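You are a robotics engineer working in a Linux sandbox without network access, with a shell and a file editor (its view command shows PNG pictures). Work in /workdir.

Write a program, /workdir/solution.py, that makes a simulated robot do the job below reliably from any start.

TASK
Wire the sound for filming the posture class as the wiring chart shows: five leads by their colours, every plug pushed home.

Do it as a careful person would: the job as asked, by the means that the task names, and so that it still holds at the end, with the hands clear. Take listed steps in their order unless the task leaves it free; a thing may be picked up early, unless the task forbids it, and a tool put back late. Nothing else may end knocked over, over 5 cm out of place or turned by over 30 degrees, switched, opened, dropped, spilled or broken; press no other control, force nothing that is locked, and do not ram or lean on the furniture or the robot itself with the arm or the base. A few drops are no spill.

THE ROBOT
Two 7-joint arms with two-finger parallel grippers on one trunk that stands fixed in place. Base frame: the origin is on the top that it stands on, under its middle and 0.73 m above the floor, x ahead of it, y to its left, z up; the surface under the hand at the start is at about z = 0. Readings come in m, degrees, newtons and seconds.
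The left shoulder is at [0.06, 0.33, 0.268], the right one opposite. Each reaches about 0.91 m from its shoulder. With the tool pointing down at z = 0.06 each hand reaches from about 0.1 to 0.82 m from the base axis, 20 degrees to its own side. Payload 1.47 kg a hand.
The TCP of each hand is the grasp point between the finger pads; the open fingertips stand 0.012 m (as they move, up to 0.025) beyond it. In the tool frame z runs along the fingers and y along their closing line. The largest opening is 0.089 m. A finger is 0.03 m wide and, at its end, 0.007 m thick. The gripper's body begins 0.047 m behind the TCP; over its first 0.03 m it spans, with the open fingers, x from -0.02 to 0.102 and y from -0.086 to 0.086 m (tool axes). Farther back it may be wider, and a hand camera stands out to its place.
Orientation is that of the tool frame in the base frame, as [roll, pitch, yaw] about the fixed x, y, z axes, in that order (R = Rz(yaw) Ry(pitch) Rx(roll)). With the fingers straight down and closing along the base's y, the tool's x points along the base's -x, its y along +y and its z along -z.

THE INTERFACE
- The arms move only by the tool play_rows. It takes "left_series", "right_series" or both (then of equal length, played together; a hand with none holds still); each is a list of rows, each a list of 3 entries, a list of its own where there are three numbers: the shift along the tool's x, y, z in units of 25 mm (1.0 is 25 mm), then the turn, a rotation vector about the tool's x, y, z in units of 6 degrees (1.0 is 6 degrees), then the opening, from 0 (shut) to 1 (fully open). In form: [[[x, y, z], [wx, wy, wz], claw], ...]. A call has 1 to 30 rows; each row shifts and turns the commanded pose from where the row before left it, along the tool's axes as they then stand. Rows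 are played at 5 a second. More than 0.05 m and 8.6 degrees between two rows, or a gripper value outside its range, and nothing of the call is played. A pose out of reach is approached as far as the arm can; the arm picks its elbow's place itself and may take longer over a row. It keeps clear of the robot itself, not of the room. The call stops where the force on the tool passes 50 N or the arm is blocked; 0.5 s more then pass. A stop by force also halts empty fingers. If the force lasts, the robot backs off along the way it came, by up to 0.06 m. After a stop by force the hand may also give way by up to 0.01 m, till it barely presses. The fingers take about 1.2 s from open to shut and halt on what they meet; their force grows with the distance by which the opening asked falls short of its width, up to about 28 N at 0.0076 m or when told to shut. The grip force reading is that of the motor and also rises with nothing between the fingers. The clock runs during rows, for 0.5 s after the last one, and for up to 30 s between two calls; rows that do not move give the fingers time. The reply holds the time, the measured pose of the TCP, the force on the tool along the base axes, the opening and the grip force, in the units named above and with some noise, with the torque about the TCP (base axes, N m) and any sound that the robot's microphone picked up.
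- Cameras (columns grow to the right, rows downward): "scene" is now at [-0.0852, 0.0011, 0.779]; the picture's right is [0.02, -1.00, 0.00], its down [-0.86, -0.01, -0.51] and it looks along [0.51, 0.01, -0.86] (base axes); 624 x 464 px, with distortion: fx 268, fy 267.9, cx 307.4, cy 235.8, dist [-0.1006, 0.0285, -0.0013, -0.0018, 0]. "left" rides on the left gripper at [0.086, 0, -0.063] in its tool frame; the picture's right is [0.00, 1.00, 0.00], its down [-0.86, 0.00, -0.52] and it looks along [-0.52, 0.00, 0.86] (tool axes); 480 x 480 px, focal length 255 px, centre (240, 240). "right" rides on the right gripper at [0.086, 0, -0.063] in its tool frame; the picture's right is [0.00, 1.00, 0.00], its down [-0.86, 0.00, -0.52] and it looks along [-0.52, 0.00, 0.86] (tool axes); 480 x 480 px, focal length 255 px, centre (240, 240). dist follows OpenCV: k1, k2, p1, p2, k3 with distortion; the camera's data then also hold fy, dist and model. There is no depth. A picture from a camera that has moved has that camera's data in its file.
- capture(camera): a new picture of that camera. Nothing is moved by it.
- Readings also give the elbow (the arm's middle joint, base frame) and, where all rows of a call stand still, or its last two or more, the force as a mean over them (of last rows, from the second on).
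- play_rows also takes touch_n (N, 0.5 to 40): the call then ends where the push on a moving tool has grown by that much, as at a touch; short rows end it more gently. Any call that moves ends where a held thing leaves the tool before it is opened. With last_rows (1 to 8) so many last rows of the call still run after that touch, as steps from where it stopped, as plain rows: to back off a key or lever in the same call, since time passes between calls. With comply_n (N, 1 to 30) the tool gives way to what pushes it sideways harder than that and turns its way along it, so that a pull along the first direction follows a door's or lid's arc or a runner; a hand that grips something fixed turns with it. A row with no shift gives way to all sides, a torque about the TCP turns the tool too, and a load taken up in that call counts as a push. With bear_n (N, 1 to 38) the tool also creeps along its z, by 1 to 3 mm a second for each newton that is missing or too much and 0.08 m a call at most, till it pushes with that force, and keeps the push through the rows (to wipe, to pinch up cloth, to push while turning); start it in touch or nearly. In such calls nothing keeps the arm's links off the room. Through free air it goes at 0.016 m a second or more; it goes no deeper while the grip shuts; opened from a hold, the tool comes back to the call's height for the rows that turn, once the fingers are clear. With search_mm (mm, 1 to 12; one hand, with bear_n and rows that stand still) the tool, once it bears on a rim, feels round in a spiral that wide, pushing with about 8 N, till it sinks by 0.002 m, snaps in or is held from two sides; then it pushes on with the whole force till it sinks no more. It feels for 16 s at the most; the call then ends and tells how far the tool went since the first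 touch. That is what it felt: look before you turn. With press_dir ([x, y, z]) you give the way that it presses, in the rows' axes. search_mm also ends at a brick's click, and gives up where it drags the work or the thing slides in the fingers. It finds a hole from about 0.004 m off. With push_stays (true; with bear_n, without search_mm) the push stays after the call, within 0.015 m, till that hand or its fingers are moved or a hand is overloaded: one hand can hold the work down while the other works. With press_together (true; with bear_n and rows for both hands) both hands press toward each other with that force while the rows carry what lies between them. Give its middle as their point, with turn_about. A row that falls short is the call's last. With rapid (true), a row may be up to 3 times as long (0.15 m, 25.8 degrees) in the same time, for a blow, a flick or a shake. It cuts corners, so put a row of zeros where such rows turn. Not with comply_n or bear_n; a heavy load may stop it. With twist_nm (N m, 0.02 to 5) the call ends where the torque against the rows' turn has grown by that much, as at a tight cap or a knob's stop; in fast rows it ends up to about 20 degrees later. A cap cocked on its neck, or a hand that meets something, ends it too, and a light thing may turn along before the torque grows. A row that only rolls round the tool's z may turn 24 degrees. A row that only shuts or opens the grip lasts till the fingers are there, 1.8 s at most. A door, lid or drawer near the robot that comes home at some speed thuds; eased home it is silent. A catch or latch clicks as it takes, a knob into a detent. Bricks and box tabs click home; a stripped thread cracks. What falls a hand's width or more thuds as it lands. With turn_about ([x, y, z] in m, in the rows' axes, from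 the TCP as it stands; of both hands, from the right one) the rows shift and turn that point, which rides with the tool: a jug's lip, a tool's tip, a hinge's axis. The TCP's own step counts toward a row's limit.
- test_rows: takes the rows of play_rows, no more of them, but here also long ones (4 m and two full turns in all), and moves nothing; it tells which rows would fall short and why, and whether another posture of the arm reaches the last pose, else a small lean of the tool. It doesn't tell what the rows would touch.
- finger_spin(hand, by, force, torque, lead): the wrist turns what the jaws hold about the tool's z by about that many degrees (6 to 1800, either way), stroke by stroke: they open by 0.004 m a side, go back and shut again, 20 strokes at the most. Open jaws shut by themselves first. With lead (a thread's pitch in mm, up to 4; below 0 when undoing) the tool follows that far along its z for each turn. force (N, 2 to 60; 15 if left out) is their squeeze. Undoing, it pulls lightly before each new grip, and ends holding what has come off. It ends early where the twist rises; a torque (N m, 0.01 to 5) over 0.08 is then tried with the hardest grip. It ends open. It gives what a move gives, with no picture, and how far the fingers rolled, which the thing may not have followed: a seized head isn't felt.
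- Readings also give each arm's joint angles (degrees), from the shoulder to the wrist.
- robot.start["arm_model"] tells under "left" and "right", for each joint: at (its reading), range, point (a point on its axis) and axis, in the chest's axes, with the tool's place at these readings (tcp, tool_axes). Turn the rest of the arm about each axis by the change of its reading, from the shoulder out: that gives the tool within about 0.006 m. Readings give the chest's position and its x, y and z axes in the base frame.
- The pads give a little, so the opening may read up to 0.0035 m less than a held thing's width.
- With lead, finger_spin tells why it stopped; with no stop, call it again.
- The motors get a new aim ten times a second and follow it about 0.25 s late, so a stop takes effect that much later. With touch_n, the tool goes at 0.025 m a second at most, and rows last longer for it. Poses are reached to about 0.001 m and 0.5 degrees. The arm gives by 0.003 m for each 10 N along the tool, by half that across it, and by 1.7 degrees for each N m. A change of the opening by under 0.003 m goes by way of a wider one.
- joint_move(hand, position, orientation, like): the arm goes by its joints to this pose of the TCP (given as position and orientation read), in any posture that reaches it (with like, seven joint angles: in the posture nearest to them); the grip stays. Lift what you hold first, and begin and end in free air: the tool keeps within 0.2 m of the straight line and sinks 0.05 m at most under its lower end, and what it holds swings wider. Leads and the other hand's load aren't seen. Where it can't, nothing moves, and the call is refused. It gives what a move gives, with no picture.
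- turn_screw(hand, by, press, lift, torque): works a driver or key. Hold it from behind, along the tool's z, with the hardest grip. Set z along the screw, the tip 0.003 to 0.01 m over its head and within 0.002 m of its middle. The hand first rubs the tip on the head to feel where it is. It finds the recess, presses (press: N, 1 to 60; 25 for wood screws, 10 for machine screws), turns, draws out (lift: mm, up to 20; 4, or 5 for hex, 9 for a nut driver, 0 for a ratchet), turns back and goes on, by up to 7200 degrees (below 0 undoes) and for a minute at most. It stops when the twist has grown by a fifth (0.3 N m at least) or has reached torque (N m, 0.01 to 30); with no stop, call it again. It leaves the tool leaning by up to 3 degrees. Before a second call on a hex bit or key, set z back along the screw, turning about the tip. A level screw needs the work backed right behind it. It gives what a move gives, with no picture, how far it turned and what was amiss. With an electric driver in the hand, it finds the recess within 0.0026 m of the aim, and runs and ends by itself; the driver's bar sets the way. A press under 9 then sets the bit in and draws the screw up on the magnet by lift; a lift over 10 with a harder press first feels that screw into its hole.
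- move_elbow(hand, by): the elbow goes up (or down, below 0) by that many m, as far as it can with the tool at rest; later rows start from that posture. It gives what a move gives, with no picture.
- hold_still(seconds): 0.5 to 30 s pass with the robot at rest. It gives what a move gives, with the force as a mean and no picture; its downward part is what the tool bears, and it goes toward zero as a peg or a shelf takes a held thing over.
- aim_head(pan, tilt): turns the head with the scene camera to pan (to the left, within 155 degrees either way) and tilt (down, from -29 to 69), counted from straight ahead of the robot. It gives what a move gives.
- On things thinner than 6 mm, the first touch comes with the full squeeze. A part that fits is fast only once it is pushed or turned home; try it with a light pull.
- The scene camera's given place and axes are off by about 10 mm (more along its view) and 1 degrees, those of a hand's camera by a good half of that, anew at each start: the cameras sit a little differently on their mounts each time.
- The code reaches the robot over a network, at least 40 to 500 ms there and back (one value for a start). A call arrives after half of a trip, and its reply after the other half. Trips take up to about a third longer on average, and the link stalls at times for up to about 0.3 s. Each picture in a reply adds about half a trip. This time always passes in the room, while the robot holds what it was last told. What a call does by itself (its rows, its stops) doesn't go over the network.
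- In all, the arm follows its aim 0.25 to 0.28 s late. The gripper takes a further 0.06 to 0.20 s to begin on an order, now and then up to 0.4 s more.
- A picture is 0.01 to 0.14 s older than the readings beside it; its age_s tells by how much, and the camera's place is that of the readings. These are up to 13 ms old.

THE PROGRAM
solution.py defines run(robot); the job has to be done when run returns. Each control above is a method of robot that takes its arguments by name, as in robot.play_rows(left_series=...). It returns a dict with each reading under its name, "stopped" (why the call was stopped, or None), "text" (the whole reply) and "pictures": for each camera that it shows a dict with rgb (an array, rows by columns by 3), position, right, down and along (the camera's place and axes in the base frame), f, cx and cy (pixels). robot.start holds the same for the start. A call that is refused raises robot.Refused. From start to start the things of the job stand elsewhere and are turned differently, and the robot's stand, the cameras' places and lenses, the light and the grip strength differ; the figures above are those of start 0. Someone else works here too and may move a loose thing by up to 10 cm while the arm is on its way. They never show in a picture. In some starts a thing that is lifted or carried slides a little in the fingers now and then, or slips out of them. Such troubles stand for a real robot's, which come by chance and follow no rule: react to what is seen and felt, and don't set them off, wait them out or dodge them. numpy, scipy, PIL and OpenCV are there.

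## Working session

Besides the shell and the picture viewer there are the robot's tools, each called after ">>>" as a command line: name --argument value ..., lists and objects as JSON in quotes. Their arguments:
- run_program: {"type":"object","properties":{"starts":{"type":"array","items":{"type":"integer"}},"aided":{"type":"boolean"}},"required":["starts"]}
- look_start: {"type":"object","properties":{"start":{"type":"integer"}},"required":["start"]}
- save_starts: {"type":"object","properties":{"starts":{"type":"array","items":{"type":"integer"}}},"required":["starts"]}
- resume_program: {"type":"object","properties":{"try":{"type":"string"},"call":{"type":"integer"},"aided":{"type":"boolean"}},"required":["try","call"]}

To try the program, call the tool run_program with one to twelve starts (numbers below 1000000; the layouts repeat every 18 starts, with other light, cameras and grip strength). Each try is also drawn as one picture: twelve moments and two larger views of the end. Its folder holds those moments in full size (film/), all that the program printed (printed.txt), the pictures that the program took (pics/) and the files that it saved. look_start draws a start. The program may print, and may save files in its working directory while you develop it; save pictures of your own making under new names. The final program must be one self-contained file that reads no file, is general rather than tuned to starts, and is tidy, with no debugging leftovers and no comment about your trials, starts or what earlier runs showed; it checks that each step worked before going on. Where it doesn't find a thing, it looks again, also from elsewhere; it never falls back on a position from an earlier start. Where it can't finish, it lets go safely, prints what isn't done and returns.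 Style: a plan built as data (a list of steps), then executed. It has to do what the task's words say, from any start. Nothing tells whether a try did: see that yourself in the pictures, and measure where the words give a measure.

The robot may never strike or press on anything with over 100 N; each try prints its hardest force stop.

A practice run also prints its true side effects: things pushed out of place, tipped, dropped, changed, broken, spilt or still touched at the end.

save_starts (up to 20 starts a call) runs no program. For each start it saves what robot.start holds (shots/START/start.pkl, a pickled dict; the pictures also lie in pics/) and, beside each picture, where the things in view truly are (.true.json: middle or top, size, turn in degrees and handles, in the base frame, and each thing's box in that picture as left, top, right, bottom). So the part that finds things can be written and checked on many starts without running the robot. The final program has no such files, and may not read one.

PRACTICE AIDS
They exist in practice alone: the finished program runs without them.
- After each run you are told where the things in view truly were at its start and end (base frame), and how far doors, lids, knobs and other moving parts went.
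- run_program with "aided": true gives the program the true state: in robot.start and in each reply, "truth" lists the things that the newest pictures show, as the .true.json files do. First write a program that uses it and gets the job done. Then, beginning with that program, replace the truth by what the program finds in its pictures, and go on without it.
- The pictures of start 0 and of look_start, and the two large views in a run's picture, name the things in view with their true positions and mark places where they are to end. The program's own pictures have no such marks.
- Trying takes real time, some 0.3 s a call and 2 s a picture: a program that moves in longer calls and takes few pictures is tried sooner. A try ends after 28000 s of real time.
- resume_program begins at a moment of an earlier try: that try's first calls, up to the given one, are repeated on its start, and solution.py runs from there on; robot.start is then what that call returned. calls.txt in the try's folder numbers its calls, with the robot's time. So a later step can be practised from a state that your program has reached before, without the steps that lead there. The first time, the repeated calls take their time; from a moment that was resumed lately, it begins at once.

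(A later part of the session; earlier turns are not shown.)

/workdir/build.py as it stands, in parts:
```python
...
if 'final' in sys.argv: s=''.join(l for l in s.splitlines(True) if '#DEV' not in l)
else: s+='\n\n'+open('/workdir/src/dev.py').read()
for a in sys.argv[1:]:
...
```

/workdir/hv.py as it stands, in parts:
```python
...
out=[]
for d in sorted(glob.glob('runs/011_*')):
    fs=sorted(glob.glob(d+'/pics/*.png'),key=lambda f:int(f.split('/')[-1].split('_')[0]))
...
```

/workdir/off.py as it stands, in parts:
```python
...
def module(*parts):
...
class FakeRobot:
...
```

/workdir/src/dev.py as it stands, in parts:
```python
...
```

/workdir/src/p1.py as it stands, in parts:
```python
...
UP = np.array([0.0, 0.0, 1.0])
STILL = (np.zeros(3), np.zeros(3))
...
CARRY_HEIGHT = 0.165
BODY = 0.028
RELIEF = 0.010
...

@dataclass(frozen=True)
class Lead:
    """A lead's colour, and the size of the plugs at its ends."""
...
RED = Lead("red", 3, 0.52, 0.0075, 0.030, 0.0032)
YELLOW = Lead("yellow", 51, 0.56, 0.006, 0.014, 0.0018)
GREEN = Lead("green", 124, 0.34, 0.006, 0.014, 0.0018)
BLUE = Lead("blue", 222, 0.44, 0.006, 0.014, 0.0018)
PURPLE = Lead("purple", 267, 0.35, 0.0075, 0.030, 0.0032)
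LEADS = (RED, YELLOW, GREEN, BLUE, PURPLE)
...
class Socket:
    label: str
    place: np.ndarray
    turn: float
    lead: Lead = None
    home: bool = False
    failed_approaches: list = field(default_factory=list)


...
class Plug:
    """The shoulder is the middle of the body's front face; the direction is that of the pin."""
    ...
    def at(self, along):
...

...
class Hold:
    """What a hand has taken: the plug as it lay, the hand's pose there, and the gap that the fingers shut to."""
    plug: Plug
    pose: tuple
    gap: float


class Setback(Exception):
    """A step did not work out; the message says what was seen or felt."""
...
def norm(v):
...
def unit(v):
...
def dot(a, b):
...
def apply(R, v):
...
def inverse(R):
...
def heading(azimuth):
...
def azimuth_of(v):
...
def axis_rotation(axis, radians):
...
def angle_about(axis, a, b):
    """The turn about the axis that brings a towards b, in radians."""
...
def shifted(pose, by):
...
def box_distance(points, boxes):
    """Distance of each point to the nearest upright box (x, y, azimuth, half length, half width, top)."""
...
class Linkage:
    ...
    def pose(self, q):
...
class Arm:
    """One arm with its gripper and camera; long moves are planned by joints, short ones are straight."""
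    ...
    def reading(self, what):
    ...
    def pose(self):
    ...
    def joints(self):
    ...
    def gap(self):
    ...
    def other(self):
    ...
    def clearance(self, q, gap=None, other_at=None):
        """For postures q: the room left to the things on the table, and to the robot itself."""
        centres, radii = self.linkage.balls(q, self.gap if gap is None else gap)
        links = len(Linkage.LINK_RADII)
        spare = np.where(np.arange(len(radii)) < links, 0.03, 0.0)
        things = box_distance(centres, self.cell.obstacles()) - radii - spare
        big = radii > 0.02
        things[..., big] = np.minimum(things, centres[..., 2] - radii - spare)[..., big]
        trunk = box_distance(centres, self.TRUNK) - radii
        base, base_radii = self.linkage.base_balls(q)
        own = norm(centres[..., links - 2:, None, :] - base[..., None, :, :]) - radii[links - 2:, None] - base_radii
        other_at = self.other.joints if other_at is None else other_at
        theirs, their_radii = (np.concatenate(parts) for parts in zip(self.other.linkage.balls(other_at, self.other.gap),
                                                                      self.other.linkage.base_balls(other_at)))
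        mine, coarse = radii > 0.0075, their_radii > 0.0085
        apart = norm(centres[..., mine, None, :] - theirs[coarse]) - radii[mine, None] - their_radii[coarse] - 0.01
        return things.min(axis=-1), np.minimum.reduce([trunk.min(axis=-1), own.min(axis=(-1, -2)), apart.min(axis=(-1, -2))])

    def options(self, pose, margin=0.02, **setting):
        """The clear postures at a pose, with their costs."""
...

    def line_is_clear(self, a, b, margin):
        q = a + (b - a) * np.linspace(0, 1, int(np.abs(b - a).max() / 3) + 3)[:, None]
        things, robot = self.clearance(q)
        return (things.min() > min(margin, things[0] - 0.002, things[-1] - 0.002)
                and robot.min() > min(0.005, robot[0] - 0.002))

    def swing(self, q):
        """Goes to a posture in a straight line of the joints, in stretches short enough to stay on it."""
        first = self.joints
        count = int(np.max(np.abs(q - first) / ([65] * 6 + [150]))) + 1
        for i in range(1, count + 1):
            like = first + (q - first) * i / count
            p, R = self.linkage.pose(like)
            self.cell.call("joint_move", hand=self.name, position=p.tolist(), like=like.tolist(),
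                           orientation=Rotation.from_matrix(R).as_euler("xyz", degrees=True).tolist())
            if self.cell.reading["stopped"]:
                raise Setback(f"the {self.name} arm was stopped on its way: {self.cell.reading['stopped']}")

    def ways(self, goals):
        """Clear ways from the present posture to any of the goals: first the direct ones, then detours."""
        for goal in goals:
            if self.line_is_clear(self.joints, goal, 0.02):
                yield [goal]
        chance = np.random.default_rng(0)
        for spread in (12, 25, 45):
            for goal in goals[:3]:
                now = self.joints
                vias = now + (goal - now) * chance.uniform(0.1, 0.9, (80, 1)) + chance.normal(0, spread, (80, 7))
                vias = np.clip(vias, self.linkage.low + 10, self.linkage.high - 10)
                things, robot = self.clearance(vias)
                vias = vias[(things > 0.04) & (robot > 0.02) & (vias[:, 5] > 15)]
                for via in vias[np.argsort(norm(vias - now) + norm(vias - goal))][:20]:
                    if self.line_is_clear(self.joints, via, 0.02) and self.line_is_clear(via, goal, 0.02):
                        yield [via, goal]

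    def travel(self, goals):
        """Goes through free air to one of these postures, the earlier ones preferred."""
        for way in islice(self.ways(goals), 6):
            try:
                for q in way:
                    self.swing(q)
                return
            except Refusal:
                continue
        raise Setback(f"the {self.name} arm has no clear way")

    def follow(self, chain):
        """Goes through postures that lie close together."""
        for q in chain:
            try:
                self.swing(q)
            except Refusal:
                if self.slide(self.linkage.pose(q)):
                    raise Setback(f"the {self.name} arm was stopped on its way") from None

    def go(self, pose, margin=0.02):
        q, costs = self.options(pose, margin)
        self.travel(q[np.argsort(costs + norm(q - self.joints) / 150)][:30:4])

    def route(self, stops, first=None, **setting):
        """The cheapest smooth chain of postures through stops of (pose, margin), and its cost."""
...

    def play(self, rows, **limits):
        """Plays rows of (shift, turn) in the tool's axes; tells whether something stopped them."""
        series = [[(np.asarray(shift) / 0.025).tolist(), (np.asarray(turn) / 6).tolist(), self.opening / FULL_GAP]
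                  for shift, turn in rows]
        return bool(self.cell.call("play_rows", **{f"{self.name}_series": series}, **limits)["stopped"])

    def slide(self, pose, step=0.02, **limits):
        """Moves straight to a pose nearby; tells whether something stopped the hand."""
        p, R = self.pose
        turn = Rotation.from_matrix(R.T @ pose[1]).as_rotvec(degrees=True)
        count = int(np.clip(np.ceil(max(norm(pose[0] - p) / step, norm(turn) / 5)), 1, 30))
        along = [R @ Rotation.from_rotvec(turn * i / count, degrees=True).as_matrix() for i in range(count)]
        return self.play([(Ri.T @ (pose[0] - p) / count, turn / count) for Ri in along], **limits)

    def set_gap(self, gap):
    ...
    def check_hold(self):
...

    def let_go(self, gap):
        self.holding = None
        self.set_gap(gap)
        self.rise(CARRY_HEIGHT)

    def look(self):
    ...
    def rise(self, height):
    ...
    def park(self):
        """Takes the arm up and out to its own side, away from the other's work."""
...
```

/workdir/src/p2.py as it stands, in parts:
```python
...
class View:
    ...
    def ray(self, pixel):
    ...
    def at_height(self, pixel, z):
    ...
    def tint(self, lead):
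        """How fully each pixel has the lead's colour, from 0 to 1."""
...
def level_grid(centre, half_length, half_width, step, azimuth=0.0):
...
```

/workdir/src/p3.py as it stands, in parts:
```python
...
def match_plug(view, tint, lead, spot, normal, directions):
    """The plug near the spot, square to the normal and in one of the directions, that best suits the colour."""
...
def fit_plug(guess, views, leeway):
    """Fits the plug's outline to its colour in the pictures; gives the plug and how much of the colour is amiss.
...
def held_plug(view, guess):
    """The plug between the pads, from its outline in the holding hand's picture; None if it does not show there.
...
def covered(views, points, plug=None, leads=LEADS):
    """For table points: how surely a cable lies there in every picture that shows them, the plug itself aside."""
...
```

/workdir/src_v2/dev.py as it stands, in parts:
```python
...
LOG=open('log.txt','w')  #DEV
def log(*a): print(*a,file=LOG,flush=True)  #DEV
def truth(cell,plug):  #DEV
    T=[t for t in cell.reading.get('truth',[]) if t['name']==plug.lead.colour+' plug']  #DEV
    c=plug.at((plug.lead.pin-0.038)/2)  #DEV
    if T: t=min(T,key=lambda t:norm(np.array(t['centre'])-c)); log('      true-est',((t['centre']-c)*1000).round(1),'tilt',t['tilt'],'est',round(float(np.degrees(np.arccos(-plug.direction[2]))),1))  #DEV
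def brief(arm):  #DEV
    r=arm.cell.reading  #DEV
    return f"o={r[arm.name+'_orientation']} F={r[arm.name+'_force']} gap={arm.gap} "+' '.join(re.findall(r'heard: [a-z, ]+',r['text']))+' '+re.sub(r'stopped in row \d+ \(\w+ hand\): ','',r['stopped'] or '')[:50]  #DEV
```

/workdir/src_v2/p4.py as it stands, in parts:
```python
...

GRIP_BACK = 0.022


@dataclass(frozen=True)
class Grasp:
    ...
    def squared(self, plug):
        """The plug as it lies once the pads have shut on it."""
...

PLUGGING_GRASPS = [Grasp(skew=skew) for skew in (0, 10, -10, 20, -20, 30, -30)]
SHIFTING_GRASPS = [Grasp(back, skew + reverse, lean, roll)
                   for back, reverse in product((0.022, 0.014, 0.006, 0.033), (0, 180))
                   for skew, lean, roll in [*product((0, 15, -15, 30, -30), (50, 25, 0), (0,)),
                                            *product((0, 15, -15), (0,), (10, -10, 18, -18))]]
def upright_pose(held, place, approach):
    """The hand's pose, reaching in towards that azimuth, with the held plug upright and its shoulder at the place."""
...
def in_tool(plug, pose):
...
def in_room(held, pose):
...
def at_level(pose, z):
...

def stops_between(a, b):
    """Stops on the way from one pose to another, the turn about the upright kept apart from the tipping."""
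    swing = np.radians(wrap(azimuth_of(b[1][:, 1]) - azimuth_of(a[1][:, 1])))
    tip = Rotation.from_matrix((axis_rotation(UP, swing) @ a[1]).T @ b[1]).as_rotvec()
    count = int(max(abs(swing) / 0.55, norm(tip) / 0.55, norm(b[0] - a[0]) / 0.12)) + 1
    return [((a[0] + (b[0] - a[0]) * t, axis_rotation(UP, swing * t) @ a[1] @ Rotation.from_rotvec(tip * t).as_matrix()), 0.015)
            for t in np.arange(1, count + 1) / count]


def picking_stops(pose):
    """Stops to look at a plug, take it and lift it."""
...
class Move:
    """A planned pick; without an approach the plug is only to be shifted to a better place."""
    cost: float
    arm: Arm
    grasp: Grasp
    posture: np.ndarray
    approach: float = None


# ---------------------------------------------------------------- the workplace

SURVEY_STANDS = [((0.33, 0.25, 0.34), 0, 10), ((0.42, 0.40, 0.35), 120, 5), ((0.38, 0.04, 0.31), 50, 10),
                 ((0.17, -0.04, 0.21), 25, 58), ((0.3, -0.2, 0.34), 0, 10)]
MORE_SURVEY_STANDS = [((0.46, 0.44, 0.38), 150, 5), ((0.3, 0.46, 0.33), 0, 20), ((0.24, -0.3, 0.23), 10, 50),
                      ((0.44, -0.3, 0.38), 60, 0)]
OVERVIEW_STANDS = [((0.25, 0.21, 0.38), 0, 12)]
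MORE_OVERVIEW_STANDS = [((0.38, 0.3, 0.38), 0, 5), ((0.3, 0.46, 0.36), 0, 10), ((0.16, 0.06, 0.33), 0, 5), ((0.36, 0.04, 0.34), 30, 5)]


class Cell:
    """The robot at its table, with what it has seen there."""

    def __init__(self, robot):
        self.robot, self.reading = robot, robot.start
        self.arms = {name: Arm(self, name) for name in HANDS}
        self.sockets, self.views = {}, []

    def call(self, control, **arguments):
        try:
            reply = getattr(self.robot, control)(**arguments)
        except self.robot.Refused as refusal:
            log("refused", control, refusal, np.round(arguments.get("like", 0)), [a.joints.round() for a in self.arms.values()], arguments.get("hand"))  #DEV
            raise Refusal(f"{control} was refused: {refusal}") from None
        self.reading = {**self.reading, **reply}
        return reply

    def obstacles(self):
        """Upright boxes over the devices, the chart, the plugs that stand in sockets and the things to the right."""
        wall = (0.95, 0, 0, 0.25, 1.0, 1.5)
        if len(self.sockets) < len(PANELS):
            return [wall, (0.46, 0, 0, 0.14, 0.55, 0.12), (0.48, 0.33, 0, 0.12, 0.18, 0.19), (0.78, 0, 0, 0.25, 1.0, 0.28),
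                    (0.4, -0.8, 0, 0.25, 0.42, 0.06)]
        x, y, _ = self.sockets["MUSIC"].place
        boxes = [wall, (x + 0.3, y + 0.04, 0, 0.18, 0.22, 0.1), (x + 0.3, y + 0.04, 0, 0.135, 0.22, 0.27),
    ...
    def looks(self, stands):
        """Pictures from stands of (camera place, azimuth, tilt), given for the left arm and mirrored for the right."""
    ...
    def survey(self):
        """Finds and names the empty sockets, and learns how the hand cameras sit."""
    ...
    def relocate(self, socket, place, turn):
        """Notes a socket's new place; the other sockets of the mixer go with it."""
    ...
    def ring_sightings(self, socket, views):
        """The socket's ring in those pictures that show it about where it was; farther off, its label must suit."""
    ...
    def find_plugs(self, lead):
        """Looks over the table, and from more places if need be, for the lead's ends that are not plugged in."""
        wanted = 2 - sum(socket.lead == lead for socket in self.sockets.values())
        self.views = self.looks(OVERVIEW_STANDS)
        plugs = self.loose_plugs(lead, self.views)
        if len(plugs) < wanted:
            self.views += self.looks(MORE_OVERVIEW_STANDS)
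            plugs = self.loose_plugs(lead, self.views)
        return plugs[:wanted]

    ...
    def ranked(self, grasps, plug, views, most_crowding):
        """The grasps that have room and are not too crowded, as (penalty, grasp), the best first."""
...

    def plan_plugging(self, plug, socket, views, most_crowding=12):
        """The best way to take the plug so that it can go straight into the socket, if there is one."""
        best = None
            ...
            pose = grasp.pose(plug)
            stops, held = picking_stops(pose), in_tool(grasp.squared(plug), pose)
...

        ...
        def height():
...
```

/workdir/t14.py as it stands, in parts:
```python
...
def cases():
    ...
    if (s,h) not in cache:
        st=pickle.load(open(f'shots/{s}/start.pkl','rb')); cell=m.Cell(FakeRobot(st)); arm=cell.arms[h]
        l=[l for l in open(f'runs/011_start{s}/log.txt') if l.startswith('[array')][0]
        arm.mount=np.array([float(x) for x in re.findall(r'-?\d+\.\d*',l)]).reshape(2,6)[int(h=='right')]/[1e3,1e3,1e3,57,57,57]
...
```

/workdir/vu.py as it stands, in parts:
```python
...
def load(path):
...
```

```bash
cd /workdir; cat > t16.py <<'E'
from off import *
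import re,glob
m=module('p1','p2','p3','p4','dev')
for d in sorted(glob.glob('runs/011_*')):
    s=int(d.split('start')[1]); st=pickle.load(open(f'shots/{s}/start.pkl','rb')); cell=m.Cell(FakeRobot(st))
    t=open(d+'/log.txt').read().replace('\n ',' ')
    last=None
    for l in t.splitlines():
        if l.startswith('refused'):
            n=np.array([float(x) for x in re.findall(r'-?\d+\.(?!\d)',l[l.index('['):])][-21:]).reshape(3,7); h=l.split()[-1]; i=int(h=='right')
            q=n[1+i]+(n[0]-n[1+i])*np.linspace(0,1,12)[:,None]; a=cell.arms[h]
            c=a.clearance(q,gap=.05,other_at=n[2-i])[1]
            key=tuple(n[1:].ravel())
            if c.min()>0.005 and key!=last:
                last=key; print(s,h[0],l[19:45],n[1+i].astype(int),n[0].astype(int),n[2-i].astype(int),'%.0f %.0f %.0f'%(c[0]*1e3,c.min()*1e3,c[-1]*1e3),a.linkage.pose(n[0])[0].round(2))
E
python3 t16.py | sed 's/  */ /g'
```

```text
0 r it found no way there; not [-44 42 114 142 -54 63 -99] [ -6 -5 76 137 -53 43 -70] [ -61 -20 -3 125 -1 76 -150] 99 47 74 [0.31 0.06 0.16]
0 r it found no way there; not [ 17 -15 36 139 18 73 -162] [ -34 15 88 133 3 94 -157] [-64 -20 -1 125 0 76 113] 87 68 73 [ 0.16 -0.12 0.17]
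1 r it found no way there; not [ -5 -16 -5 146 51 69 -7] [-22 -6 -5 144 29 73 -11] [ 83 27 -8 97 -36 73 -58] 21 21 27 [ 0.34 -0.36 0.13]
1 r it found no way there; not [-16 -18 1 150 30 68 -6] [-65 -20 0 125 0 76 -7] [ 83 27 -8 97 -36 73 -58] 30 17 17 [ 0.22 -0.67 0.3 ]
1 r it found no way there; not [-28 -24 7 133 33 61 -16] [-65 -20 0 125 0 76 -7] [ 83 27 -8 97 -36 73 -58] 42 17 17 [ 0.22 -0.67 0.3 ]
1 r it found no way there; not [-31 -36 5 133 31 69 -3] [-65 -20 0 125 0 76 -7] [ 83 27 -8 97 -36 73 -58] 51 17 17 [ 0.22 -0.67 0.3 ]
1 r it found no way there; not [-14 -13 1 153 43 66 -17] [-65 -20 0 125 0 76 -7] [ 83 27 -8 97 -36 73 -58] 11 11 17 [ 0.22 -0.67 0.3 ]
1 l it found no way there; not [ -4 63 79 117 -115 32 61] [ 39 13 36 119 -90 62 11] [-64 -20 -1 125 0 76 -16] 46 17 17 [ 0.39 -0.16 0.25]
13 r it found no way there; not [-20 -16 5 150 31 67 -8] [-65 -20 0 125 0 76 -10] [ 78 27 -2 97 -39 74 -56] 33 18 18 [ 0.22 -0.67 0.3 ]
13 r it found no way there; not [-28 -23 8 133 34 61 -19] [-65 -20 0 125 0 76 -10] [ 78 27 -2 97 -39 74 -56] 42 18 18 [ 0.22 -0.67 0.3 ]
13 r it found no way there; not [-32 -35 7 133 31 68 -6] [-65 -20 0 125 0 76 -10] [ 78 27 -2 97 -39 74 -56] 50 18 18 [ 0.22 -0.67 0.3 ]
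13 r it found no way there; not [-26 -31 2 129 28 70 -9] [-65 -20 0 125 0 76 -13] [ 72 16 5 114 -48 62 -61] 59 31 31 [ 0.22 -0.67 0.3 ]
13 r it found no way there; not [-55 -8 1 137 1 80 -9] [-65 -20 0 125 0 76 -13] [ 72 16 5 114 -48 62 -61] 43 31 31 [ 0.22 -0.67 0.3 ]
13 r it found no way there; not [-39 -19 -17 137 38 68 -16] [-65 -20 0 125 0 76 -13] [ 72 16 5 114 -48 62 -61] 46 31 31 [ 0.22 -0.67 0.3 ]
13 r it found no way there; not [-40 -17 -19 139 27 68 -26] [-65 -20 0 125 0 76 -13] [ 72 16 5 114 -48 62 -61] 46 31 31 [ 0.22 -0.67 0.3 ]
13 r it found no way there; not [-57 -3 -7 129 2 69 -13] [-65 -20 0 125 0 76 -13] [ 72 16 5 114 -48 62 -61] 46 31 31 [ 0.22 -0.67 0.3 ]
13 r it found no way there; not [-43 -19 4 123 16 55 -5] [-65 -20 0 125 0 76 -13] [ 72 16 5 114 -48 62 -61] 44 31 31 [ 0.22 -0.67 0.3 ]
13 r it found no way there; not [-33 -6 8 149 56 76 -22] [-65 -20 0 125 0 76 -22] [ 43 22 38 112 -64 62 -64] 41 23 23 [ 0.22 -0.67 0.3 ]
13 r it found no way there; not [-43 -4 -4 132 21 82 -25] [-65 -20 0 125 0 76 -22] [ 43 22 38 111 -64 62 -64] 38 21 21 [ 0.22 -0.67 0.3 ]
13 r it found no way there; not [-37 1 0 145 32 77 -26] [-65 -20 0 125 0 76 -22] [ 43 22 38 111 -64 62 -64] 39 21 21 [ 0.22 -0.67 0.3 ]
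13 r it found no way there; not [-38 -10 11 151 33 73 -20] [-65 -20 0 125 0 76 -22] [ 43 22 38 111 -64 62 -64] 38 21 21 [ 0.22 -0.67 0.3 ]
16 r it found no way there; not [-33 -23 9 120 23 75 -48] [-14 12 9 119 40 83 41] [ 44 26 37 102 -51 75 -52] 53 30 30 [ 0.46 -0.21 0.18]
16 r it found no way there; not [-32 -10 3 108 25 93 -59] [-14 12 9 119 40 83 41] [ 44 26 37 102 -51 75 -52] 45 30 30 [ 0.46 -0.21 0.18]
16 r it found no way there; not [-22 -7 15 121 36 68 -41] [-14 12 9 119 40 83 41] [ 44 26 37 102 -51 75 -52] 45 30 30 [ 0.46 -0.21 0.18]
16 r it found no way there; not [-31 -15 -1 108 6 95 -77] [-14 12 9 119 40 83 41] [ 44 26 37 102 -51 75 -52] 49 30 30 [ 0.46 -0.21 0.18]
16 r it found no way there; not [-20 -6 6 122 36 77 -68] [-14 12 9 119 40 83 41] [ 44 26 37 102 -51 75 -52] 45 30 30 [ 0.46 -0.21 0.18]
16 r it found no way there; not [-14 4 11 121 25 98 -2] [-14 12 9 119 40 83 41] [ 44 26 37 102 -51 75 -52] 12 12 30 [ 0.46 -0.21 0.18]
16 r it found no way there; not [-17 -2 7 131 10 89 0] [-65 -20 0 125 0 76 -2] [ 27 36 61 104 -71 84 -52] 39 26 26 [ 0.22 -0.67 0.3 ]
16 r it found no way there; not [-36 -26 14 120 17 83 2] [-65 -20 0 125 0 76 -2] [ 27 36 61 104 -71 84 -52] 46 26 26 [ 0.22 -0.67 0.3 ]
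16 r it found no way there; not [ -61 -20 -3 125 -1 76 -142] [-42 -15 -2 132 19 74 -46] [ 76 12 -3 126 91 30 -118] 75 75 84 [ 0.36 -0.52 0.23]
16 r it found no way there; not [ 137 32 -106 146 92 73 -126] [ 110 -24 -48 156 84 13 -121] [ -62 -20 -3 125 -1 76 -142] 60 60 94 [0.23 0.05 0.16]
5 r it found no way there; not [-18 -6 -9 144 30 72 -11] [-65 -20 0 125 0 76 -7] [ 84 26 -9 99 -37 72 -58] 29 17 17 [ 0.22 -0.67 0.3 ]
5 r it found no way there; not [-18 -17 4 149 30 68 -6] [-65 -20 0 125 0 76 -7] [ 84 26 -9 99 -37 72 -58] 35 17 17 [ 0.22 -0.67 0.3 ]
5 r it found no way there; not [-27 -24 7 133 33 61 -16] [-65 -20 0 125 0 76 -7] [ 84 26 -9 99 -37 72 -58] 43 17 17 [ 0.22 -0.67 0.3 ]
5 r it found no way there; not [-31 -36 6 133 30 68 -3] [-65 -20 0 125 0 76 -7] [ 84 26 -9 99 -37 72 -58] 50 17 17 [ 0.22 -0.67 0.3 ]
5 r it found no way there; not [-19 -13 7 153 44 67 -18] [-65 -20 0 125 0 76 -7] [ 84 26 -9 99 -37 72 -58] 8 8 17 [ 0.22 -0.67 0.3 ]
5 l it found no way there; not [ -62 -20 -3 125 -1 76 -142] [-50 15 14 121 44 85 -19] [ 79 45 -9 71 -35 59 -88] 47 19 19 [0.46 0.41 0.17]
5 l it found no way there; not [ -56 -11 8 133 2 75 -109] [-50 15 14 121 44 85 -19] [ 79 45 -9 71 -35 59 -88] 42 19 19 [0.46 0.41 0.17]
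5 r it found no way there; not [-18 -5 4 106 21 97 42] [-65 -20 0 125 0 76 41] [ 74 22 0 106 -47 62 -64] 51 36 36 [ 0.22 -0.67 0.3 ]
5 r it found no way there; not [ -9 -12 12 120 29 80 34] [-65 -20 0 125 0 76 41] [ 74 22 0 106 -47 62 -63] 59 36 36 [ 0.22 -0.67 0.3 ]
5 r it found no way there; not [-36 -22 24 113 21 84 40] [-65 -20 0 125 0 76 41] [ 74 22 0 106 -47 62 -64] 55 36 36 [ 0.22 -0.67 0.3 ]
5 r it found no way there; not [-50 -4 22 142 48 76 38] [-65 -20 0 125 0 76 38] [ 74 18 0 113 -57 42 -78] 48 32 32 [ 0.22 -0.67 0.3 ]
5 r it found no way there; not [-63 -9 3 124 18 85 32] [-65 -20 0 125 0 76 38] [ 74 18 0 113 -57 42 -78] 42 32 32 [ 0.22 -0.67 0.3 ]
5 r it found no way there; not [-57 -7 9 124 15 81 26] [-65 -20 0 125 0 76 38] [ 74 18 0 113 -57 42 -78] 45 32 32 [ 0.22 -0.67 0.3 ]
5 r it found no way there; not [-61 -7 5 137 1 81 43] [-65 -20 0 125 0 76 38] [ 74 18 0 113 -57 42 -78] 44 32 32 [ 0.22 -0.67 0.3 ]
5 r it found no way there; not [-59 -8 -1 126 39 80 35] [-65 -20 0 125 0 76 38] [ 74 18 0 113 -57 42 -78] 44 32 32 [ 0.22 -0.67 0.3 ]
5 r it found no way there; not [-64 -2 13 126 14 83 35] [-65 -20 0 125 0 76 38] [ 74 18 0 113 -57 42 -78] 48 32 32 [ 0.22 -0.67 0.3 ]
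6 r it found no way there; not [-18 -9 -11 147 43 76 38] [-65 -20 0 125 0 76 38] [ 79 20 -12 109 42 41 -82] 35 35 88 [ 0.22 -0.67 0.3 ]
6 r it found no way there; not [-39 -6 -12 130 10 82 34] [-65 -20 0 125 0 76 38] [ 79 20 -12 109 42 41 -82] 88 88 88 [ 0.22 -0.67 0.3 ]
6 r it found no way there; not [-43 -11 -17 126 15 85 32] [-65 -20 0 125 0 76 38] [ 79 20 -12 109 42 41 -82] 91 88 88 [ 0.22 -0.67 0.3 ]
6 r it found no way there; not [-37 -10 -11 128 13 81 26] [-65 -20 0 125 0 76 38] [ 79 20 -11 109 42 41 -82] 83 79 79 [ 0.22 -0.67 0.3 ]
6 r it found no way there; not [-55 -8 -2 138 0 80 43] [-65 -20 0 125 0 76 38] [ 79 20 -11 109 42 41 -82] 78 78 79 [ 0.22 -0.67 0.3 ]
6 r it found no way there; not [-45 -11 -16 130 37 80 33] [-65 -20 0 125 0 76 38] [ 79 20 -11 109 42 41 -82] 82 79 79 [ 0.22 -0.67 0.3 ]
6 r it found no way there; not [-43 -14 -10 137 18 75 36] [-65 -20 0 125 0 76 33] [ 79 20 -11 109 42 41 -82] 85 79 79 [ 0.22 -0.67 0.3 ]
6 r it found no way there; not [-46 -2 -14 133 20 80 30] [-65 -20 0 125 0 76 33] [ 79 20 -11 109 42 41 -82] 76 76 79 [ 0.22 -0.67 0.3 ]
6 r it found no way there; not [-56 -12 -18 118 13 86 28] [-65 -20 0 125 0 76 33] [ 79 20 -11 109 42 41 -82] 80 79 79 [ 0.22 -0.67 0.3 ]
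6 r it found no way there; not [-46 -9 -11 139 30 75 24] [-65 -20 0 125 0 76 33] [ 79 20 -11 109 42 41 -82] 80 79 79 [ 0.22 -0.67 0.3 ]
6 r it found no way there; not [-55 -11 -11 118 10 84 21] [-65 -20 0 125 0 76 33] [ 79 20 -11 109 42 41 -82] 79 79 79 [ 0.22 -0.67 0.3 ]
6 l it found no way there; not [ 26 -12 30 137 16 72 -160] [ -33 23 86 131 -5 96 -154] [-64 -20 0 125 0 76 -19] 80 73 74 [0.18 0.13 0.16]
```

```bash
cd /workdir; python3 - <<'E'
s=open('src/p1.py').read()
s=s.replace("- their_radii[coarse] - 0.01\n","- their_radii[coarse] - 0.025\n")
s=s.replace('''    """What a hand has taken: the plug as it lay, the hand's pose there, and the gap that the fingers shut to."""
    plug: Plug
    pose: tuple
    gap: float
''','''    """What a hand has taken: the plug as it lay, the hand's pose there, the fingers' gap, and the plug in the tool's axes."""
    plug: Plug
    pose: tuple
    gap: float
    held: Plug
''')
a=s.index("    def line_is_clear("); b=s.index("    def swing(")
s=s[:a]+'''    def line_is_clear(self, a, b, held=None, **setting):
        """Whether a straight line of the joints is free; with a plug in the hand it must also be easy on the lead."""
        q = a + (b - a) * np.linspace(0, 1, int(np.abs(b - a).max() / 3) + 3)[:, None]
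        if held is not None and not self.carries_gently(q, held):
            return False
        things, robot = self.clearance(q, **setting)
        return (things.min() > min(0.02, things[0] - 0.002, things[-1] - 0.002)
                and robot.min() > min(0.005, robot[0] - 0.002))

    def carries_gently(self, q, held):
        """Whether the plug keeps near its direct way and within its lead's reach, without twirling or hitting things."""
        p, R = self.linkage.pose(q)
        grip, tip = p + apply(R, held.at(-BODY)), p + apply(R, held.at(held.lead.pin))
        chord = grip[0] + (grip[-1] - grip[0]) * np.linspace(0, 1, 15)[:, None]
        twirl = np.degrees(Rotation.from_matrix(inverse(R[:-1]) @ R[1:]).magnitude().sum())
        room = np.minimum(box_distance(tip, self.cell.obstacles()), tip[:, 2])
        spans = [norm(grip - anchor) for anchor in self.cell.anchors(held.lead)]
        return (norm(grip[:, None] - chord).min(axis=1).max() < 0.09 and twirl < 200
                and room.min() > min(0.03, room[0] - 0.004, room[-1] - 0.004)
                and all(span.max() < max(span[0], span[-1], 0.26) + 0.015 for span in spans))

'''+s[b:]
a=s.index("    def ways("); b=s.index("    def play(")
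s=s[:a]+'''    def ways(self, goals):
        """Clear ways from the present posture to any of the goals: first the direct ones, then detours."""
        held = self.holding and self.holding.held
        for i, goal in enumerate(goals):
            if self.line_is_clear(self.joints, goal, held):
                yield i, [goal]
        chance = np.random.default_rng(0)
        for spread, (i, goal) in product((12, 25, 45), enumerate(goals[:3])):
            now = self.joints
            vias = now + (goal - now) * chance.uniform(0.1, 0.9, (80, 1)) + chance.normal(0, spread, (80, 7))
            vias = np.clip(vias, self.linkage.low + 10, self.linkage.high - 10)
            things, robot = self.clearance(vias)
            usable = (things > 0.04) & (robot > 0.02) & (vias[:, 5] > 15)
            if held:
                start, end, places = (self.linkage.pose(q)[0] for q in (now, goal, vias))
                usable &= norm(places - start) + norm(places - end) < norm(end - start) + 0.08
            vias = vias[usable]
            for via in vias[np.argsort(norm(vias - now) + norm(vias - goal))][:20]:
                if self.line_is_clear(self.joints, via, held) and self.line_is_clear(via, goal, held):
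                    yield i, [via, goal]

    def travel(self, goals):
        """Goes through free air to one of these postures, the earlier ones preferred; gives its number."""
        for i, way in islice(self.ways(goals), 8):
            try:
                for q in way:
                    self.swing(q)
                return i
            except Refusal:
                continue
        raise Setback(f"the {self.name} arm has no clear way")

    def go(self, pose):
        q, costs = self.options(pose)
        self.travel(q[np.argsort(costs + norm(q - self.joints) / 150)][:30:4])

    def routes(self, stops, **setting):
        """Smooth chains of postures through stops of (pose, margin), with their costs: one for each last posture."""
        chains, total = np.zeros((1, 0, 7)), np.zeros(1)
        for pose, margin in stops:
            q, costs = self.options(pose, margin, **setting)
            step = q[:, None] - chains[:, -1] if chains.size else np.zeros((len(q), 1, 7))
            sums = total + np.where(np.abs(step).max(axis=-1, initial=0) < 40, dot(step, step) / 60 ** 2, np.inf)
            reached = np.isfinite(sums).any(axis=1)
            if not reached.any():
                return np.zeros((0, len(stops), 7)), np.zeros(0)
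            chains = np.concatenate([chains[sums.argmin(axis=1)], q[:, None]], axis=1)[reached]
            total = (sums.min(axis=1) + costs / len(stops))[reached]
        return chains, total

'''+s[b:]
s=s.replace('''    def let_go(self, gap):
        self.holding = None
        self.set_gap(gap)
        self.rise(CARRY_HEIGHT)
''','''    def let_go(self, gap):
        self.holding = None
        self.set_gap(gap)
''')
s=s.replace('''    def slide(self, pose, step=0.02, **limits):
        """Moves straight to a pose nearby; tells whether something stopped the hand."""''','''    def slide(self, pose, step=0.02, rest=0, **limits):
        """Moves straight to a pose nearby and rests there for some rows; tells whether something stopped the hand."""''')
s=s.replace("norm(turn) / 5)), 1, 30))","norm(turn) / 5)), 1, 30 - rest))")
s=s.replace("turn / count) for Ri in along], **limits)","turn / count) for Ri in along] + [STILL] * rest, **limits)")
s=s.replace("    failed_approaches: list = field(default_factory=list)\n","    failed_approaches: list = field(default_factory=list)\n")
open('src/p1.py','w').write(s)

s=open('src/p4.py').read()
a=s.index("def stops_between"); b=s.index("@dataclass\nclass Move")
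s=s[:a]+'''def picking_stops(pose, height):
    """Stops to look at a plug, take it and lift it to that height."""
    return [(shifted(pose, UP * 0.09), 0.02), (shifted(pose, UP * 0.035), 0.002), (pose, 0.002), (at_level(pose, height), 0.015)]


def plugging_stops(held, socket, approach):
    """Stops backwards: with the plug home, over the socket, and in the air before it."""
    home = upright_pose(held, socket.place, approach)
    hover = shifted(home, UP * (held.lead.pin + 0.012))
    before = at_level(shifted(hover, -heading(approach) * 0.07), max(CARRY_HEIGHT, hover[0][2]))
    return [(home, 0.0005), (hover, 0.004), (before, 0.015)]


'''+s[b:]
s=s.replace('''    posture: np.ndarray
    approach: float = None
''','''    posture: np.ndarray
    approach: float = None


class HoleFinder:
    """What is believed about where the hole's mouth lies from the pin's tip: ahead, to the left and upwards.

    A light tap stops on the panel or, near the hole, lower down in its funnel; each tap narrows the belief.
    """

    STEP = 0.00025

    def __init__(self, lead, doubt):
        self.width, self.depth = lead.pin_radius * 1.2, lead.pin_radius * 1.3
        self.ahead, self.left, self.up = np.meshgrid(*(np.arange(-reach, reach, self.STEP) for reach in (0.011, 0.004, 0.005)), indexing="ij")
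        self.belief = np.prod([(1 + (offset / spread) ** 2) ** -power for offset, spread, power in
                               ((self.ahead, doubt, 1.2), (self.left, 0.001, 2), (self.up + 0.0005, 0.0014, 3))], axis=0)

    def miss(self, spot):
        return np.hypot(self.ahead - spot[0], self.left - spot[1])

    def aim(self):
        """The most promising spot for the next tap, at the likeliest level of the panel."""
        best = ndimage.gaussian_filter(self.belief.sum(axis=2), 0.35 * self.width / self.STEP, mode="constant").argmax()
        return np.array([self.ahead[..., 0].flat[best], self.left[..., 0].flat[best], np.average(self.up, weights=self.belief)])

    def note_tap(self, spot):
        """Takes in where a tap stopped; gives the chance that the pin is in the funnel."""
        miss = self.miss(spot)
        level = self.up - self.depth * np.maximum(1 - miss / self.width, 0)
        self.belief *= np.exp(-0.5 * ((spot[2] - level) / 0.0004) ** 2) + 0.01 + 0.3 * ((miss < 0.0007) & (spot[2] < level))
        self.belief /= self.belief.sum()
        return self.belief[miss < 0.6 * self.width].sum()

    def note_refusal(self, spot):
        """Takes in that the pin did not slide in when it was pressed here."""
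        self.belief *= np.clip(self.miss(spot) / (0.6 * self.width), 0.45, 1) ** 3
''')
s=s.replace('''PLUGGING_GRASPS =''','''APPROACH_PENALTIES = {0: 0, 15: 0.4, -15: 0.6, 30: 1.2, -30: 2.5, 45: 3, -45: 5}
PLUGGING_GRASPS =''')
s=s.replace('''        self.sockets, self.views = {}, []
''','''        self.sockets, self.views, self.snapped = {}, [], False
''').replace('''        self.reading = {**self.reading, **reply}
        return reply
''','''        self.reading = {**self.reading, **reply}
        self.snapped |= "snap" in reply["text"]
        return reply

    def anchors(self, lead):
        """Where the lead rises from the sockets that it is plugged into."""
        return [socket.place + UP * (BODY + RELIEF) for socket in self.sockets.values() if socket.lead == lead]
''')
s=s.replace("wanted = 2 - sum(socket.lead == lead for socket in self.sockets.values())","wanted = 2 - len(self.anchors(lead))")
a=s.index("    def plan_plugging("); 
s=s[:a]+'''    def plugging_routes(self, arm, held, socket):
        """The ways from the air before the socket into it, as (cost, approach, posture before it), the best first."""
        found = []
        for approach, penalty in APPROACH_PENALTIES.items():
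            chains, costs = arm.routes(plugging_stops(held, socket, approach), gap=2 * held.lead.radius + 0.009, other_at=Arm.PARKED)
            penalty += 2 * socket.failed_approaches.count(approach)
            found += [(cost + penalty, approach, chain[-1]) for chain, cost in zip(chains[::4], costs[::4])]
        return sorted(found, key=lambda route: route[0])

    def plan_plugging(self, plug, socket, views, arms):
        """The best way to take the plug so that it can go straight into the socket, if there is one."""
        grasps, moves = self.ranked(PLUGGING_GRASPS, plug, views, 12)[:3], []
        for arm in arms:
            ends, pairs = None, []
            for penalty, grasp in grasps:
                pose = grasp.pose(plug)
                held = in_tool(grasp.squared(plug), pose)
                chains, costs = arm.routes(picking_stops(pose, CARRY_HEIGHT), gap=grasp.gap(plug.lead), other_at=Arm.PARKED)
                if len(chains) and ends is None:
                    ends = self.plugging_routes(arm, held, socket)
                for (chain, cost), (more, approach, before) in product(zip(chains[::4], costs[::4]), ends or []):
                    total = penalty + cost + more + norm(before - chain[-1]) / 60
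                    pairs.append((Move(total, arm, grasp, chain[0], approach), chain[-1], before, held))
            pairs.sort(key=lambda pair: pair[0].cost)
            moves += islice((move for move, lifted, before, held in pairs[:10] + pairs[10:400:6]
                             if arm.line_is_clear(lifted, before, held, gap=2 * plug.lead.radius, other_at=Arm.PARKED)), 1)
        return min(moves, key=lambda move: move.cost, default=None)

    def plan_shifting(self, plug, views, arms):
        """The best way to take the plug at all, if there is one."""
        best = None
        for (penalty, grasp), arm in product(self.ranked(SHIFTING_GRASPS, plug, views, 60)[:40], arms):
            if best is not None and penalty + 0.5 > best.cost:
                break
            pose = grasp.pose(plug)
            chains, costs = arm.routes(picking_stops(pose, pose[0][2] + SHIFT_LIFT), gap=grasp.gap(plug.lead), other_at=Arm.PARKED)
            if len(chains) and (best is None or penalty + costs.min() < best.cost):
                best = Move(penalty + costs.min(), arm, grasp, chains[costs.argmin(), 0])
        return best

    def plan_move(self, plug, socket, views, present=None):
        """A move into the socket or else, or without one, to a better place; an arm that is present is preferred."""
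        for arms in ([present] if present else [], self.arms.values()):
            move = socket and self.plan_plugging(plug, socket, views, arms)
            if move:
                return move
        for arms in ([present] if present else [], self.arms.values()):
            move = self.plan_shifting(plug, views, arms)
            if move:
                return move
        raise Setback(f"no hand can get at the {plug.lead.colour} plug")

    def free_places(self, plug):
        """Places where the plug could be laid clear of cables and within its lead's reach, the nearest first."""
        others = [lead for lead in LEADS if lead != plug.lead]
        front = self.sockets["MUSIC"].place[0] - 0.085
        table = level_grid(np.array([0.24, 0, 0.003]), 0.2, 0.45, 0.003)
        clutter = covered(self.views, table, leads=others) + 0.3 * covered(self.views, table, plug, [plug.lead])
        clutter, anchors, places = cv2.blur(clutter, (19, 19)), self.anchors(plug.lead), []
        for (row, column), turn in product(product(range(0, len(table), 7), range(0, table.shape[1], 7)), (0, 30, -30, 60, -60, 90, -90)):
            spot = np.r_[table[row, column, :2], plug.lead.radius]
            step, direction = spot - plug.at(-GRIP_BACK), heading(azimuth_of(plug.direction) + turn)
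            reach = all(norm(spot - anchor) < max(0.27, norm(plug.shoulder - anchor)) for anchor in anchors)
            if reach and 0.14 < spot[0] < front and abs(spot[1]) < 0.38:
                cost = norm(step) / 0.06 + max(-dot(step, plug.direction), 0) / 0.04 + abs(turn) / 25 + 150 * clutter[row, column]
                places.append((cost, Plug(plug.lead, spot + direction * GRIP_BACK, direction)))
        return [place for _, place in sorted(places, key=lambda pair: pair[0])]

    # ------------------------------------------------------------ taking and laying down

    def look_closely(self, arm, plug):
        """The lying plug as the hand over it sees it, and that picture."""
        view = arm.look()
        score, seen = match_plug(view, view.tint(plug.lead), plug.lead, plug.at(-0.016), UP,
                                 heading(azimuth_of(plug.direction) + np.arange(-40, 41, 10.0)))
        seen, misfit = fit_plug(seen, [view], np.array([0.01, 0.01, 0.0001, 0.5, 0.002]))
        log("close", round(score, 2), round(misfit, 3), ((seen.shoulder - plug.shoulder) * 1000).round(), truth(self, seen))  #DEV
        if score < 0.5 or misfit > 0.08:
            raise Setback(f"the {plug.lead.colour} plug is not where it was seen")
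        return seen, view

    def close_in(self, plug, socket):
        """Brings a hand over the plug and measures it from there; gives the plug and the move to make."""
        move = self.plan_move(plug, socket, self.views)
        for _ in range(3):
            arm = move.arm
            log("move", plug.shoulder.round(3), round(float(azimuth_of(plug.direction))), arm.name, move.grasp, move.approach, round(move.cost, 1), move.posture.round())  #DEV
            arm.other.park()
            arm.set_gap(0.055)
            arm.travel([move.posture])
            plug, view = self.look_closely(arm, plug)
            move = self.plan_move(plug, socket, [view], arm)
            if move.arm is arm:
                log("then", move.grasp, move.approach, round(move.cost, 1), round(np.abs(move.posture - arm.joints).max()))  #DEV
                if np.abs(move.posture - arm.joints).max() > 12:
                    arm.travel([move.posture])
                return plug, move
            self.views = [view]
            arm.rise(CARRY_HEIGHT)
        raise Setback(f"no steady way to take the {plug.lead.colour} plug was found")

    def pick(self, plug, move):
        """Takes the plug; tells whether it sits well enough in the fingers to be plugged in."""
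        arm, grasp, width = move.arm, move.grasp, 2 * plug.lead.radius
        arm.slide(shifted(grasp.pose(plug), UP * 0.085))
        seen, _ = self.look_closely(arm, plug)
        if norm(seen.shoulder - plug.shoulder) > 0.008:
            raise Setback(f"the {plug.lead.colour} plug has moved")
        plug, pose = seen, grasp.pose(seen)
        arm.set_gap(grasp.gap(plug.lead))
        if arm.slide(shifted(pose, UP * 0.015), touch_n=6):
            raise Setback(f"the hand met something over the {plug.lead.colour} plug")
        arm.slide(pose, step=0.003, touch_n=4)
        arm.set_gap(0.0)
        short = arm.pose[0][2] - pose[0][2]
        log("shut", arm.gap, ((arm.pose[0] - pose[0]) * 1000).round(1), truth(self, plug))  #DEV
        if not 0.003 < arm.gap < width + 0.002:
            raise Setback(f"the fingers shut to {arm.gap * 1000:.0f} mm on the {plug.lead.colour} plug")
        arm.holding = Hold(plug, pose, arm.gap, in_tool(grasp.squared(plug), arm.pose))
        return move.approach is not None and arm.gap > width - 0.0015 and short < 0.002

    def lay_down(self, arm, socket=None):
        """Lays the held plug on a free part of the table, if possible so that it can be taken for the socket."""
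        plug, taken = arm.holding.plug, arm.holding.pose
        arm.rise(taken[0][2] + SHIFT_LIFT)
        places = self.free_places(plug)
        for fussy, place in [(True, place) for place in places[:20] if socket] + [(False, place) for place in places[:200]]:
            R = axis_rotation(UP, angle_about(UP, plug.direction, place.direction))
            pose = place.shoulder + R @ (taken[0] - plug.shoulder) + UP * 0.001, R @ taken[1]
            chains, costs = arm.routes([(pose, 0.005), (shifted(pose, UP * (SHIFT_LIFT if arm.pose[0][2] < 0.1 else 0.1)), 0.015)])
            goals = chains[np.argsort(costs + norm(chains[:, -1] - arm.joints) / 40)[:24:3], -1]
            goals = [goal for goal in goals if arm.line_is_clear(arm.joints, goal, arm.holding.held)]
            if goals and not (fussy and self.plan_plugging(place, socket, [], self.arms.values()) is None):
                log("lay", place.shoulder.round(3), round(float(azimuth_of(place.direction))), fussy)  #DEV
                arm.travel(goals)
                arm.slide(pose, step=0.005, touch_n=3)
                arm.let_go(2 * plug.lead.radius + 0.009)
                return arm.rise(CARRY_HEIGHT)
        raise Setback(f"there is no free place for the {plug.lead.colour} plug")

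    def recover(self):
        """After a setback: lays down what is still held, and takes the hands up."""
        for arm in self.arms.values():
            if arm.holding and arm.gap > 0.003:
                try:
                    self.lay_down(arm)
                except Setback:
                    arm.slide(at_level(arm.pose, 0.03), step=0.005, touch_n=3)
            if arm.opening == 0:
                arm.let_go(arm.gap + 0.009)
            arm.rise(CARRY_HEIGHT)

    # ------------------------------------------------------------ plugging in

    def line_up(self, arm, socket, approach):
        """Measures the plug in the fingers and the ring under it; gives the hand's pose with the plug home."""
        hold, lead = arm.holding, arm.holding.held.lead
        for _ in range(3):
            if arm.slide(plugging_stops(hold.held, socket, approach)[1][0], touch_n=8):
                raise Setback(f"the hand met something on its way to {socket.label}")
            arm.check_hold()
            view, guess = arm.look(), in_room(hold.held, arm.pose)
            plug = held_plug(view, guess)
            if plug is None:
                raise Setback(f"the {lead.colour} plug cannot be made out in the fingers")
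            slid = dot(plug.shoulder - guess.shoulder, guess.direction)
            hold.held = in_tool(Plug(lead, plug.at(lead.pin) - guess.direction * lead.pin, guess.direction), arm.pose)
            sightings = self.ring_sightings(socket, [view])
            off = view.at_height(sightings[0][1], socket.place[2]) - socket.place if sightings else np.zeros(3)
            log("hover slid", round(slid * 1000, 1), "side", round(dot(plug.at(lead.pin) - guess.shoulder, arm.pose[1][:, 1]) * 1000, 1), "ring", (off * 1000).round(1) if sightings else None, truth(self, plug), brief(arm))  #DEV
            if sightings:
                along = unit(view.ray(sightings[0][1]) * [1, 1, 0])
                self.relocate(socket, socket.place + off - along * np.clip(dot(off, along), -0.001, 0.001), socket.turn)
            if abs(slid) < 0.003 and norm(off) < 0.004:
                return upright_pose(hold.held, socket.place, approach)
        raise Setback(f"the {lead.colour} plug does not stay put over {socket.label}")

    def feel_in(self, arm, mouth, approach):
        """Taps with the pin round the hand's pose for the hole's mouth, until the pin slides into the hole."""
        lead = arm.holding.held.lead
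        finder, axes = HoleFinder(lead, 0.002), np.stack([heading(approach), heading(approach + 90), UP], axis=1)

        def spot():
            return (arm.pose[0] - mouth[0]) @ axes

        for _ in range(24):
            aim = finder.aim()
            over = shifted(mouth, axes @ aim + UP * 0.002)
            arm.slide(shifted(over, UP * 0.002), step=0.004)
            arm.slide(over, step=0.002)
            arm.slide(shifted(over, -UP * (0.0045 + finder.depth)), step=0.0007, touch_n=1.5)
            arm.check_hold()
            chance = finder.note_tap(spot())
            log("  tap", (aim * 1000).round(1), (spot() * 1000).round(1), round(chance, 2), brief(arm))  #DEV
            if chance > 0.5 or spot()[2] < aim[2] - finder.depth:
                level = aim[2] - finder.depth
                arm.slide(at_level(arm.pose, mouth[0][2] + level - 0.004), step=0.001, touch_n=6)
                log("  try", (spot() * 1000).round(1), brief(arm))  #DEV
                if spot()[2] < level - 0.002:
                    return
                finder.note_refusal(spot())
            arm.slide(shifted(arm.pose, UP * max(aim[2] + 0.002 - spot()[2], 0.002)), step=0.004)
        raise Setback("the pin did not find the hole")

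    def press_home(self, arm, home, idle_force):
        """Pushes the plug down step by step, giving way sideways, until it snaps in; tells whether it did."""
        self.snapped, push = False, np.zeros(3)
        while not self.snapped and push[2] < 28 and arm.pose[0][2] > home[0][2] - 0.012:
            give = np.clip(0.0002 * push, -0.0012, 0.0012) * [1, 1, 0] * (norm(push[:2]) > 1.2)
            arm.slide(shifted(arm.pose, give - UP * 0.003), step=0.002, rest=3)
            arm.check_hold()
            push = arm.reading("force") - idle_force
            log("  push", ((arm.pose[0] - home[0]) * 1000).round(1), brief(arm))  #DEV
        arm.slide(shifted(arm.pose, UP * 0.0002 * max(push[2] - 3, 0)), step=0.002)
        return self.snapped

    def plug_in(self, arm, socket):
        """Carries the held plug to the socket, pushes it home and lets go."""
        lead = arm.holding.held.lead
        arm.rise(CARRY_HEIGHT)
        arm.check_hold()
        routes = sorted(self.plugging_routes(arm, arm.holding.held, socket), key=lambda route: route[0] + norm(route[2] - arm.joints) / 60)
        _, approach, _ = routes[arm.travel([before for _, _, before in routes[:60]])]
        log("before", approach, arm.joints.round(), brief(arm))  #DEV
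        arm.check_hold()
        arm.look()  #DEV
        try:
            home = self.line_up(arm, socket, approach)
            self.call("hold_still", seconds=0.8)
            idle_force = arm.reading("force")
            self.feel_in(arm, shifted(home, UP * lead.pin), approach)
            snapped = self.press_home(arm, home, idle_force)
        except Setback:
            socket.failed_approaches.append(approach)
            arm.slide(shifted(arm.pose, UP * 0.015))
            arm.slide(plugging_stops(arm.holding.held, socket, approach)[2][0])
            raise
        socket.lead, socket.home = lead, snapped
        arm.look()  #DEV
        log("DONE", socket.label, snapped, truth(self, Plug(lead, socket.place, -UP)))  #DEV
        arm.let_go(2 * lead.radius + 0.009)
        start = arm.pose
        arm.slide(shifted(start, UP * 0.015 - heading(approach) * 0.04))
        arm.slide(shifted(start, UP * 0.09 - heading(approach) * 0.1))
        arm.look()  #DEV

    def connect(self, lead, label, partner):
        """Plugs an end of the lead into the socket, first shifting that end if it cannot be taken as it lies."""
        socket = self.sockets[label]
        for _ in range(4):
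            log("==", lead.colour, label, "t", self.reading["time"])  #DEV
            plugs = self.find_plugs(lead)
            if not plugs:
                raise Setback(f"no loose {lead.colour} plug is to be seen")
            sightings = self.ring_sightings(socket, self.views)
            if sightings:
                self.relocate(socket, np.mean([view.at_height(pixel, socket.place[2]) for view, pixel in sightings], axis=0), socket.turn)
            side = np.sign(socket.place[1] - self.sockets[partner].place[1])
            plug, move = self.close_in(max(plugs, key=lambda plug: side * plug.shoulder[1]), socket)
            if self.pick(plug, move):
                return self.plug_in(move.arm, socket)
            self.lay_down(move.arm, socket)
        raise Setback(f"the {lead.colour} plug could not be taken so that it fits {label}")


# ---------------------------------------------------------------- the job

CHART = {GREEN: ("MUSIC OUT", "MUSIC"), BLUE: ("CAM IN", "CAM"), YELLOW: ("CLIP OUT", "CLIP"),
         PURPLE: ("SPKR IN", "SPKR"), RED: ("MIC OUT", "MIC")}


def run(robot):
    cell = Cell(robot)
    for arm in cell.arms.values():
        arm.rise(0.28)
    cell.survey()
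    log([(a.mount * [1e3, 1e3, 1e3, 57, 57, 57]).round(1) for a in cell.arms.values()])
    setbacks = 0
    for lead, labels in CHART.items():
        for label, partner in (labels, labels[::-1]):
            for attempt in range(2):
                try:
                    if setbacks < 5:
                        cell.connect(lead, label, partner)
                    break
                except Setback as setback:
                    log("SETBACK", setback)
                    setbacks += 1
                    cell.recover()
    cell.looks(OVERVIEW_STANDS)
    print("home", sum(bool(s.lead and s.home) for s in cell.sockets.values()), "not:", [s.label for s in cell.sockets.values() if not (s.lead and s.home)], "t", cell.reading["time"])
'''
s=s.replace("GRIP_BACK = 0.022\n","GRIP_BACK = 0.022\nSHIFT_LIFT = 0.04\n")
open('src/p4.py','w').write(s)
s=open('src/dev.py').read()
s=s.replace("; log('      true-est',((t['centre']-c)*1000).round(1),'tilt',t['tilt'],'est',round(float(np.degrees(np.arccos(-plug.direction[2]))),1))","; return 'TRUE '+str(((t['centre']-c)*1000).round(1))+' tilt '+str(t['tilt'])")
s=s.replace("def log(*a): print(*a,file=LOG,flush=True)","def log(*a): print(re.sub(' +',' ',' '.join(str(x) for x in a)).replace('\\n',''),file=LOG,flush=True)")
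s=s.replace("[:50]","[:14]").replace("o={r[arm.name+'_orientation']} ","")
s+="Grasp.__repr__=lambda g:f'G({g.back*1000:.0f},{g.skew},{g.lean},{g.roll})'  #DEV\n"
open('src/dev.py','w').write(s)
E
cat t10.py
```

```text
from off import *
import sys
m=module('p1','p2','p3','p4','dev')
for st in map(int,sys.argv[1:]):
    cell,views,truth=survey(m,'runs/008_start%d/survey.pkl'%st)
    S=[(v,p) for v in views for p in m.find_rings(v,np.array([0.45,0,0.045]),0.15,0.55,scales=(0.93,1.1))]
    arms=list(cell.arms.values())
    for a in arms: a.white=m.colour_cast([v for v in views if v.arm is a])
    for tol in (0.014,0.004):
        G=m.group_sightings(S,tol,2); m.calibrate(arms,G)
    cell.sockets=m.name_sockets(G,list(m.PANELS)); cell.views=views
    for lead in m.LEADS:
        t=time.time()
        P=sorted(cell.loose_plugs(lead,views)[:2],key=lambda p:-p.shoulder[1]); K=sorted([cell.sockets[l] for l in m.CHART[lead]],key=lambda s:-s.place[1])
        for p,k in zip(P,K):
            t=time.time(); mv=cell.plan_plugging(p,k,views) or cell.plan_shifting(p,views)
            print(st,lead.colour,round(m.overlaid(views[:3],lead)),p.shoulder[:2].round(2),round(m.azimuth_of(p.direction)),k.label,mv and (mv.arm.name[0],*vars(mv.grasp).values(),mv.approach,round(float(mv.cost),1)),round(time.time()-t,1))
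```

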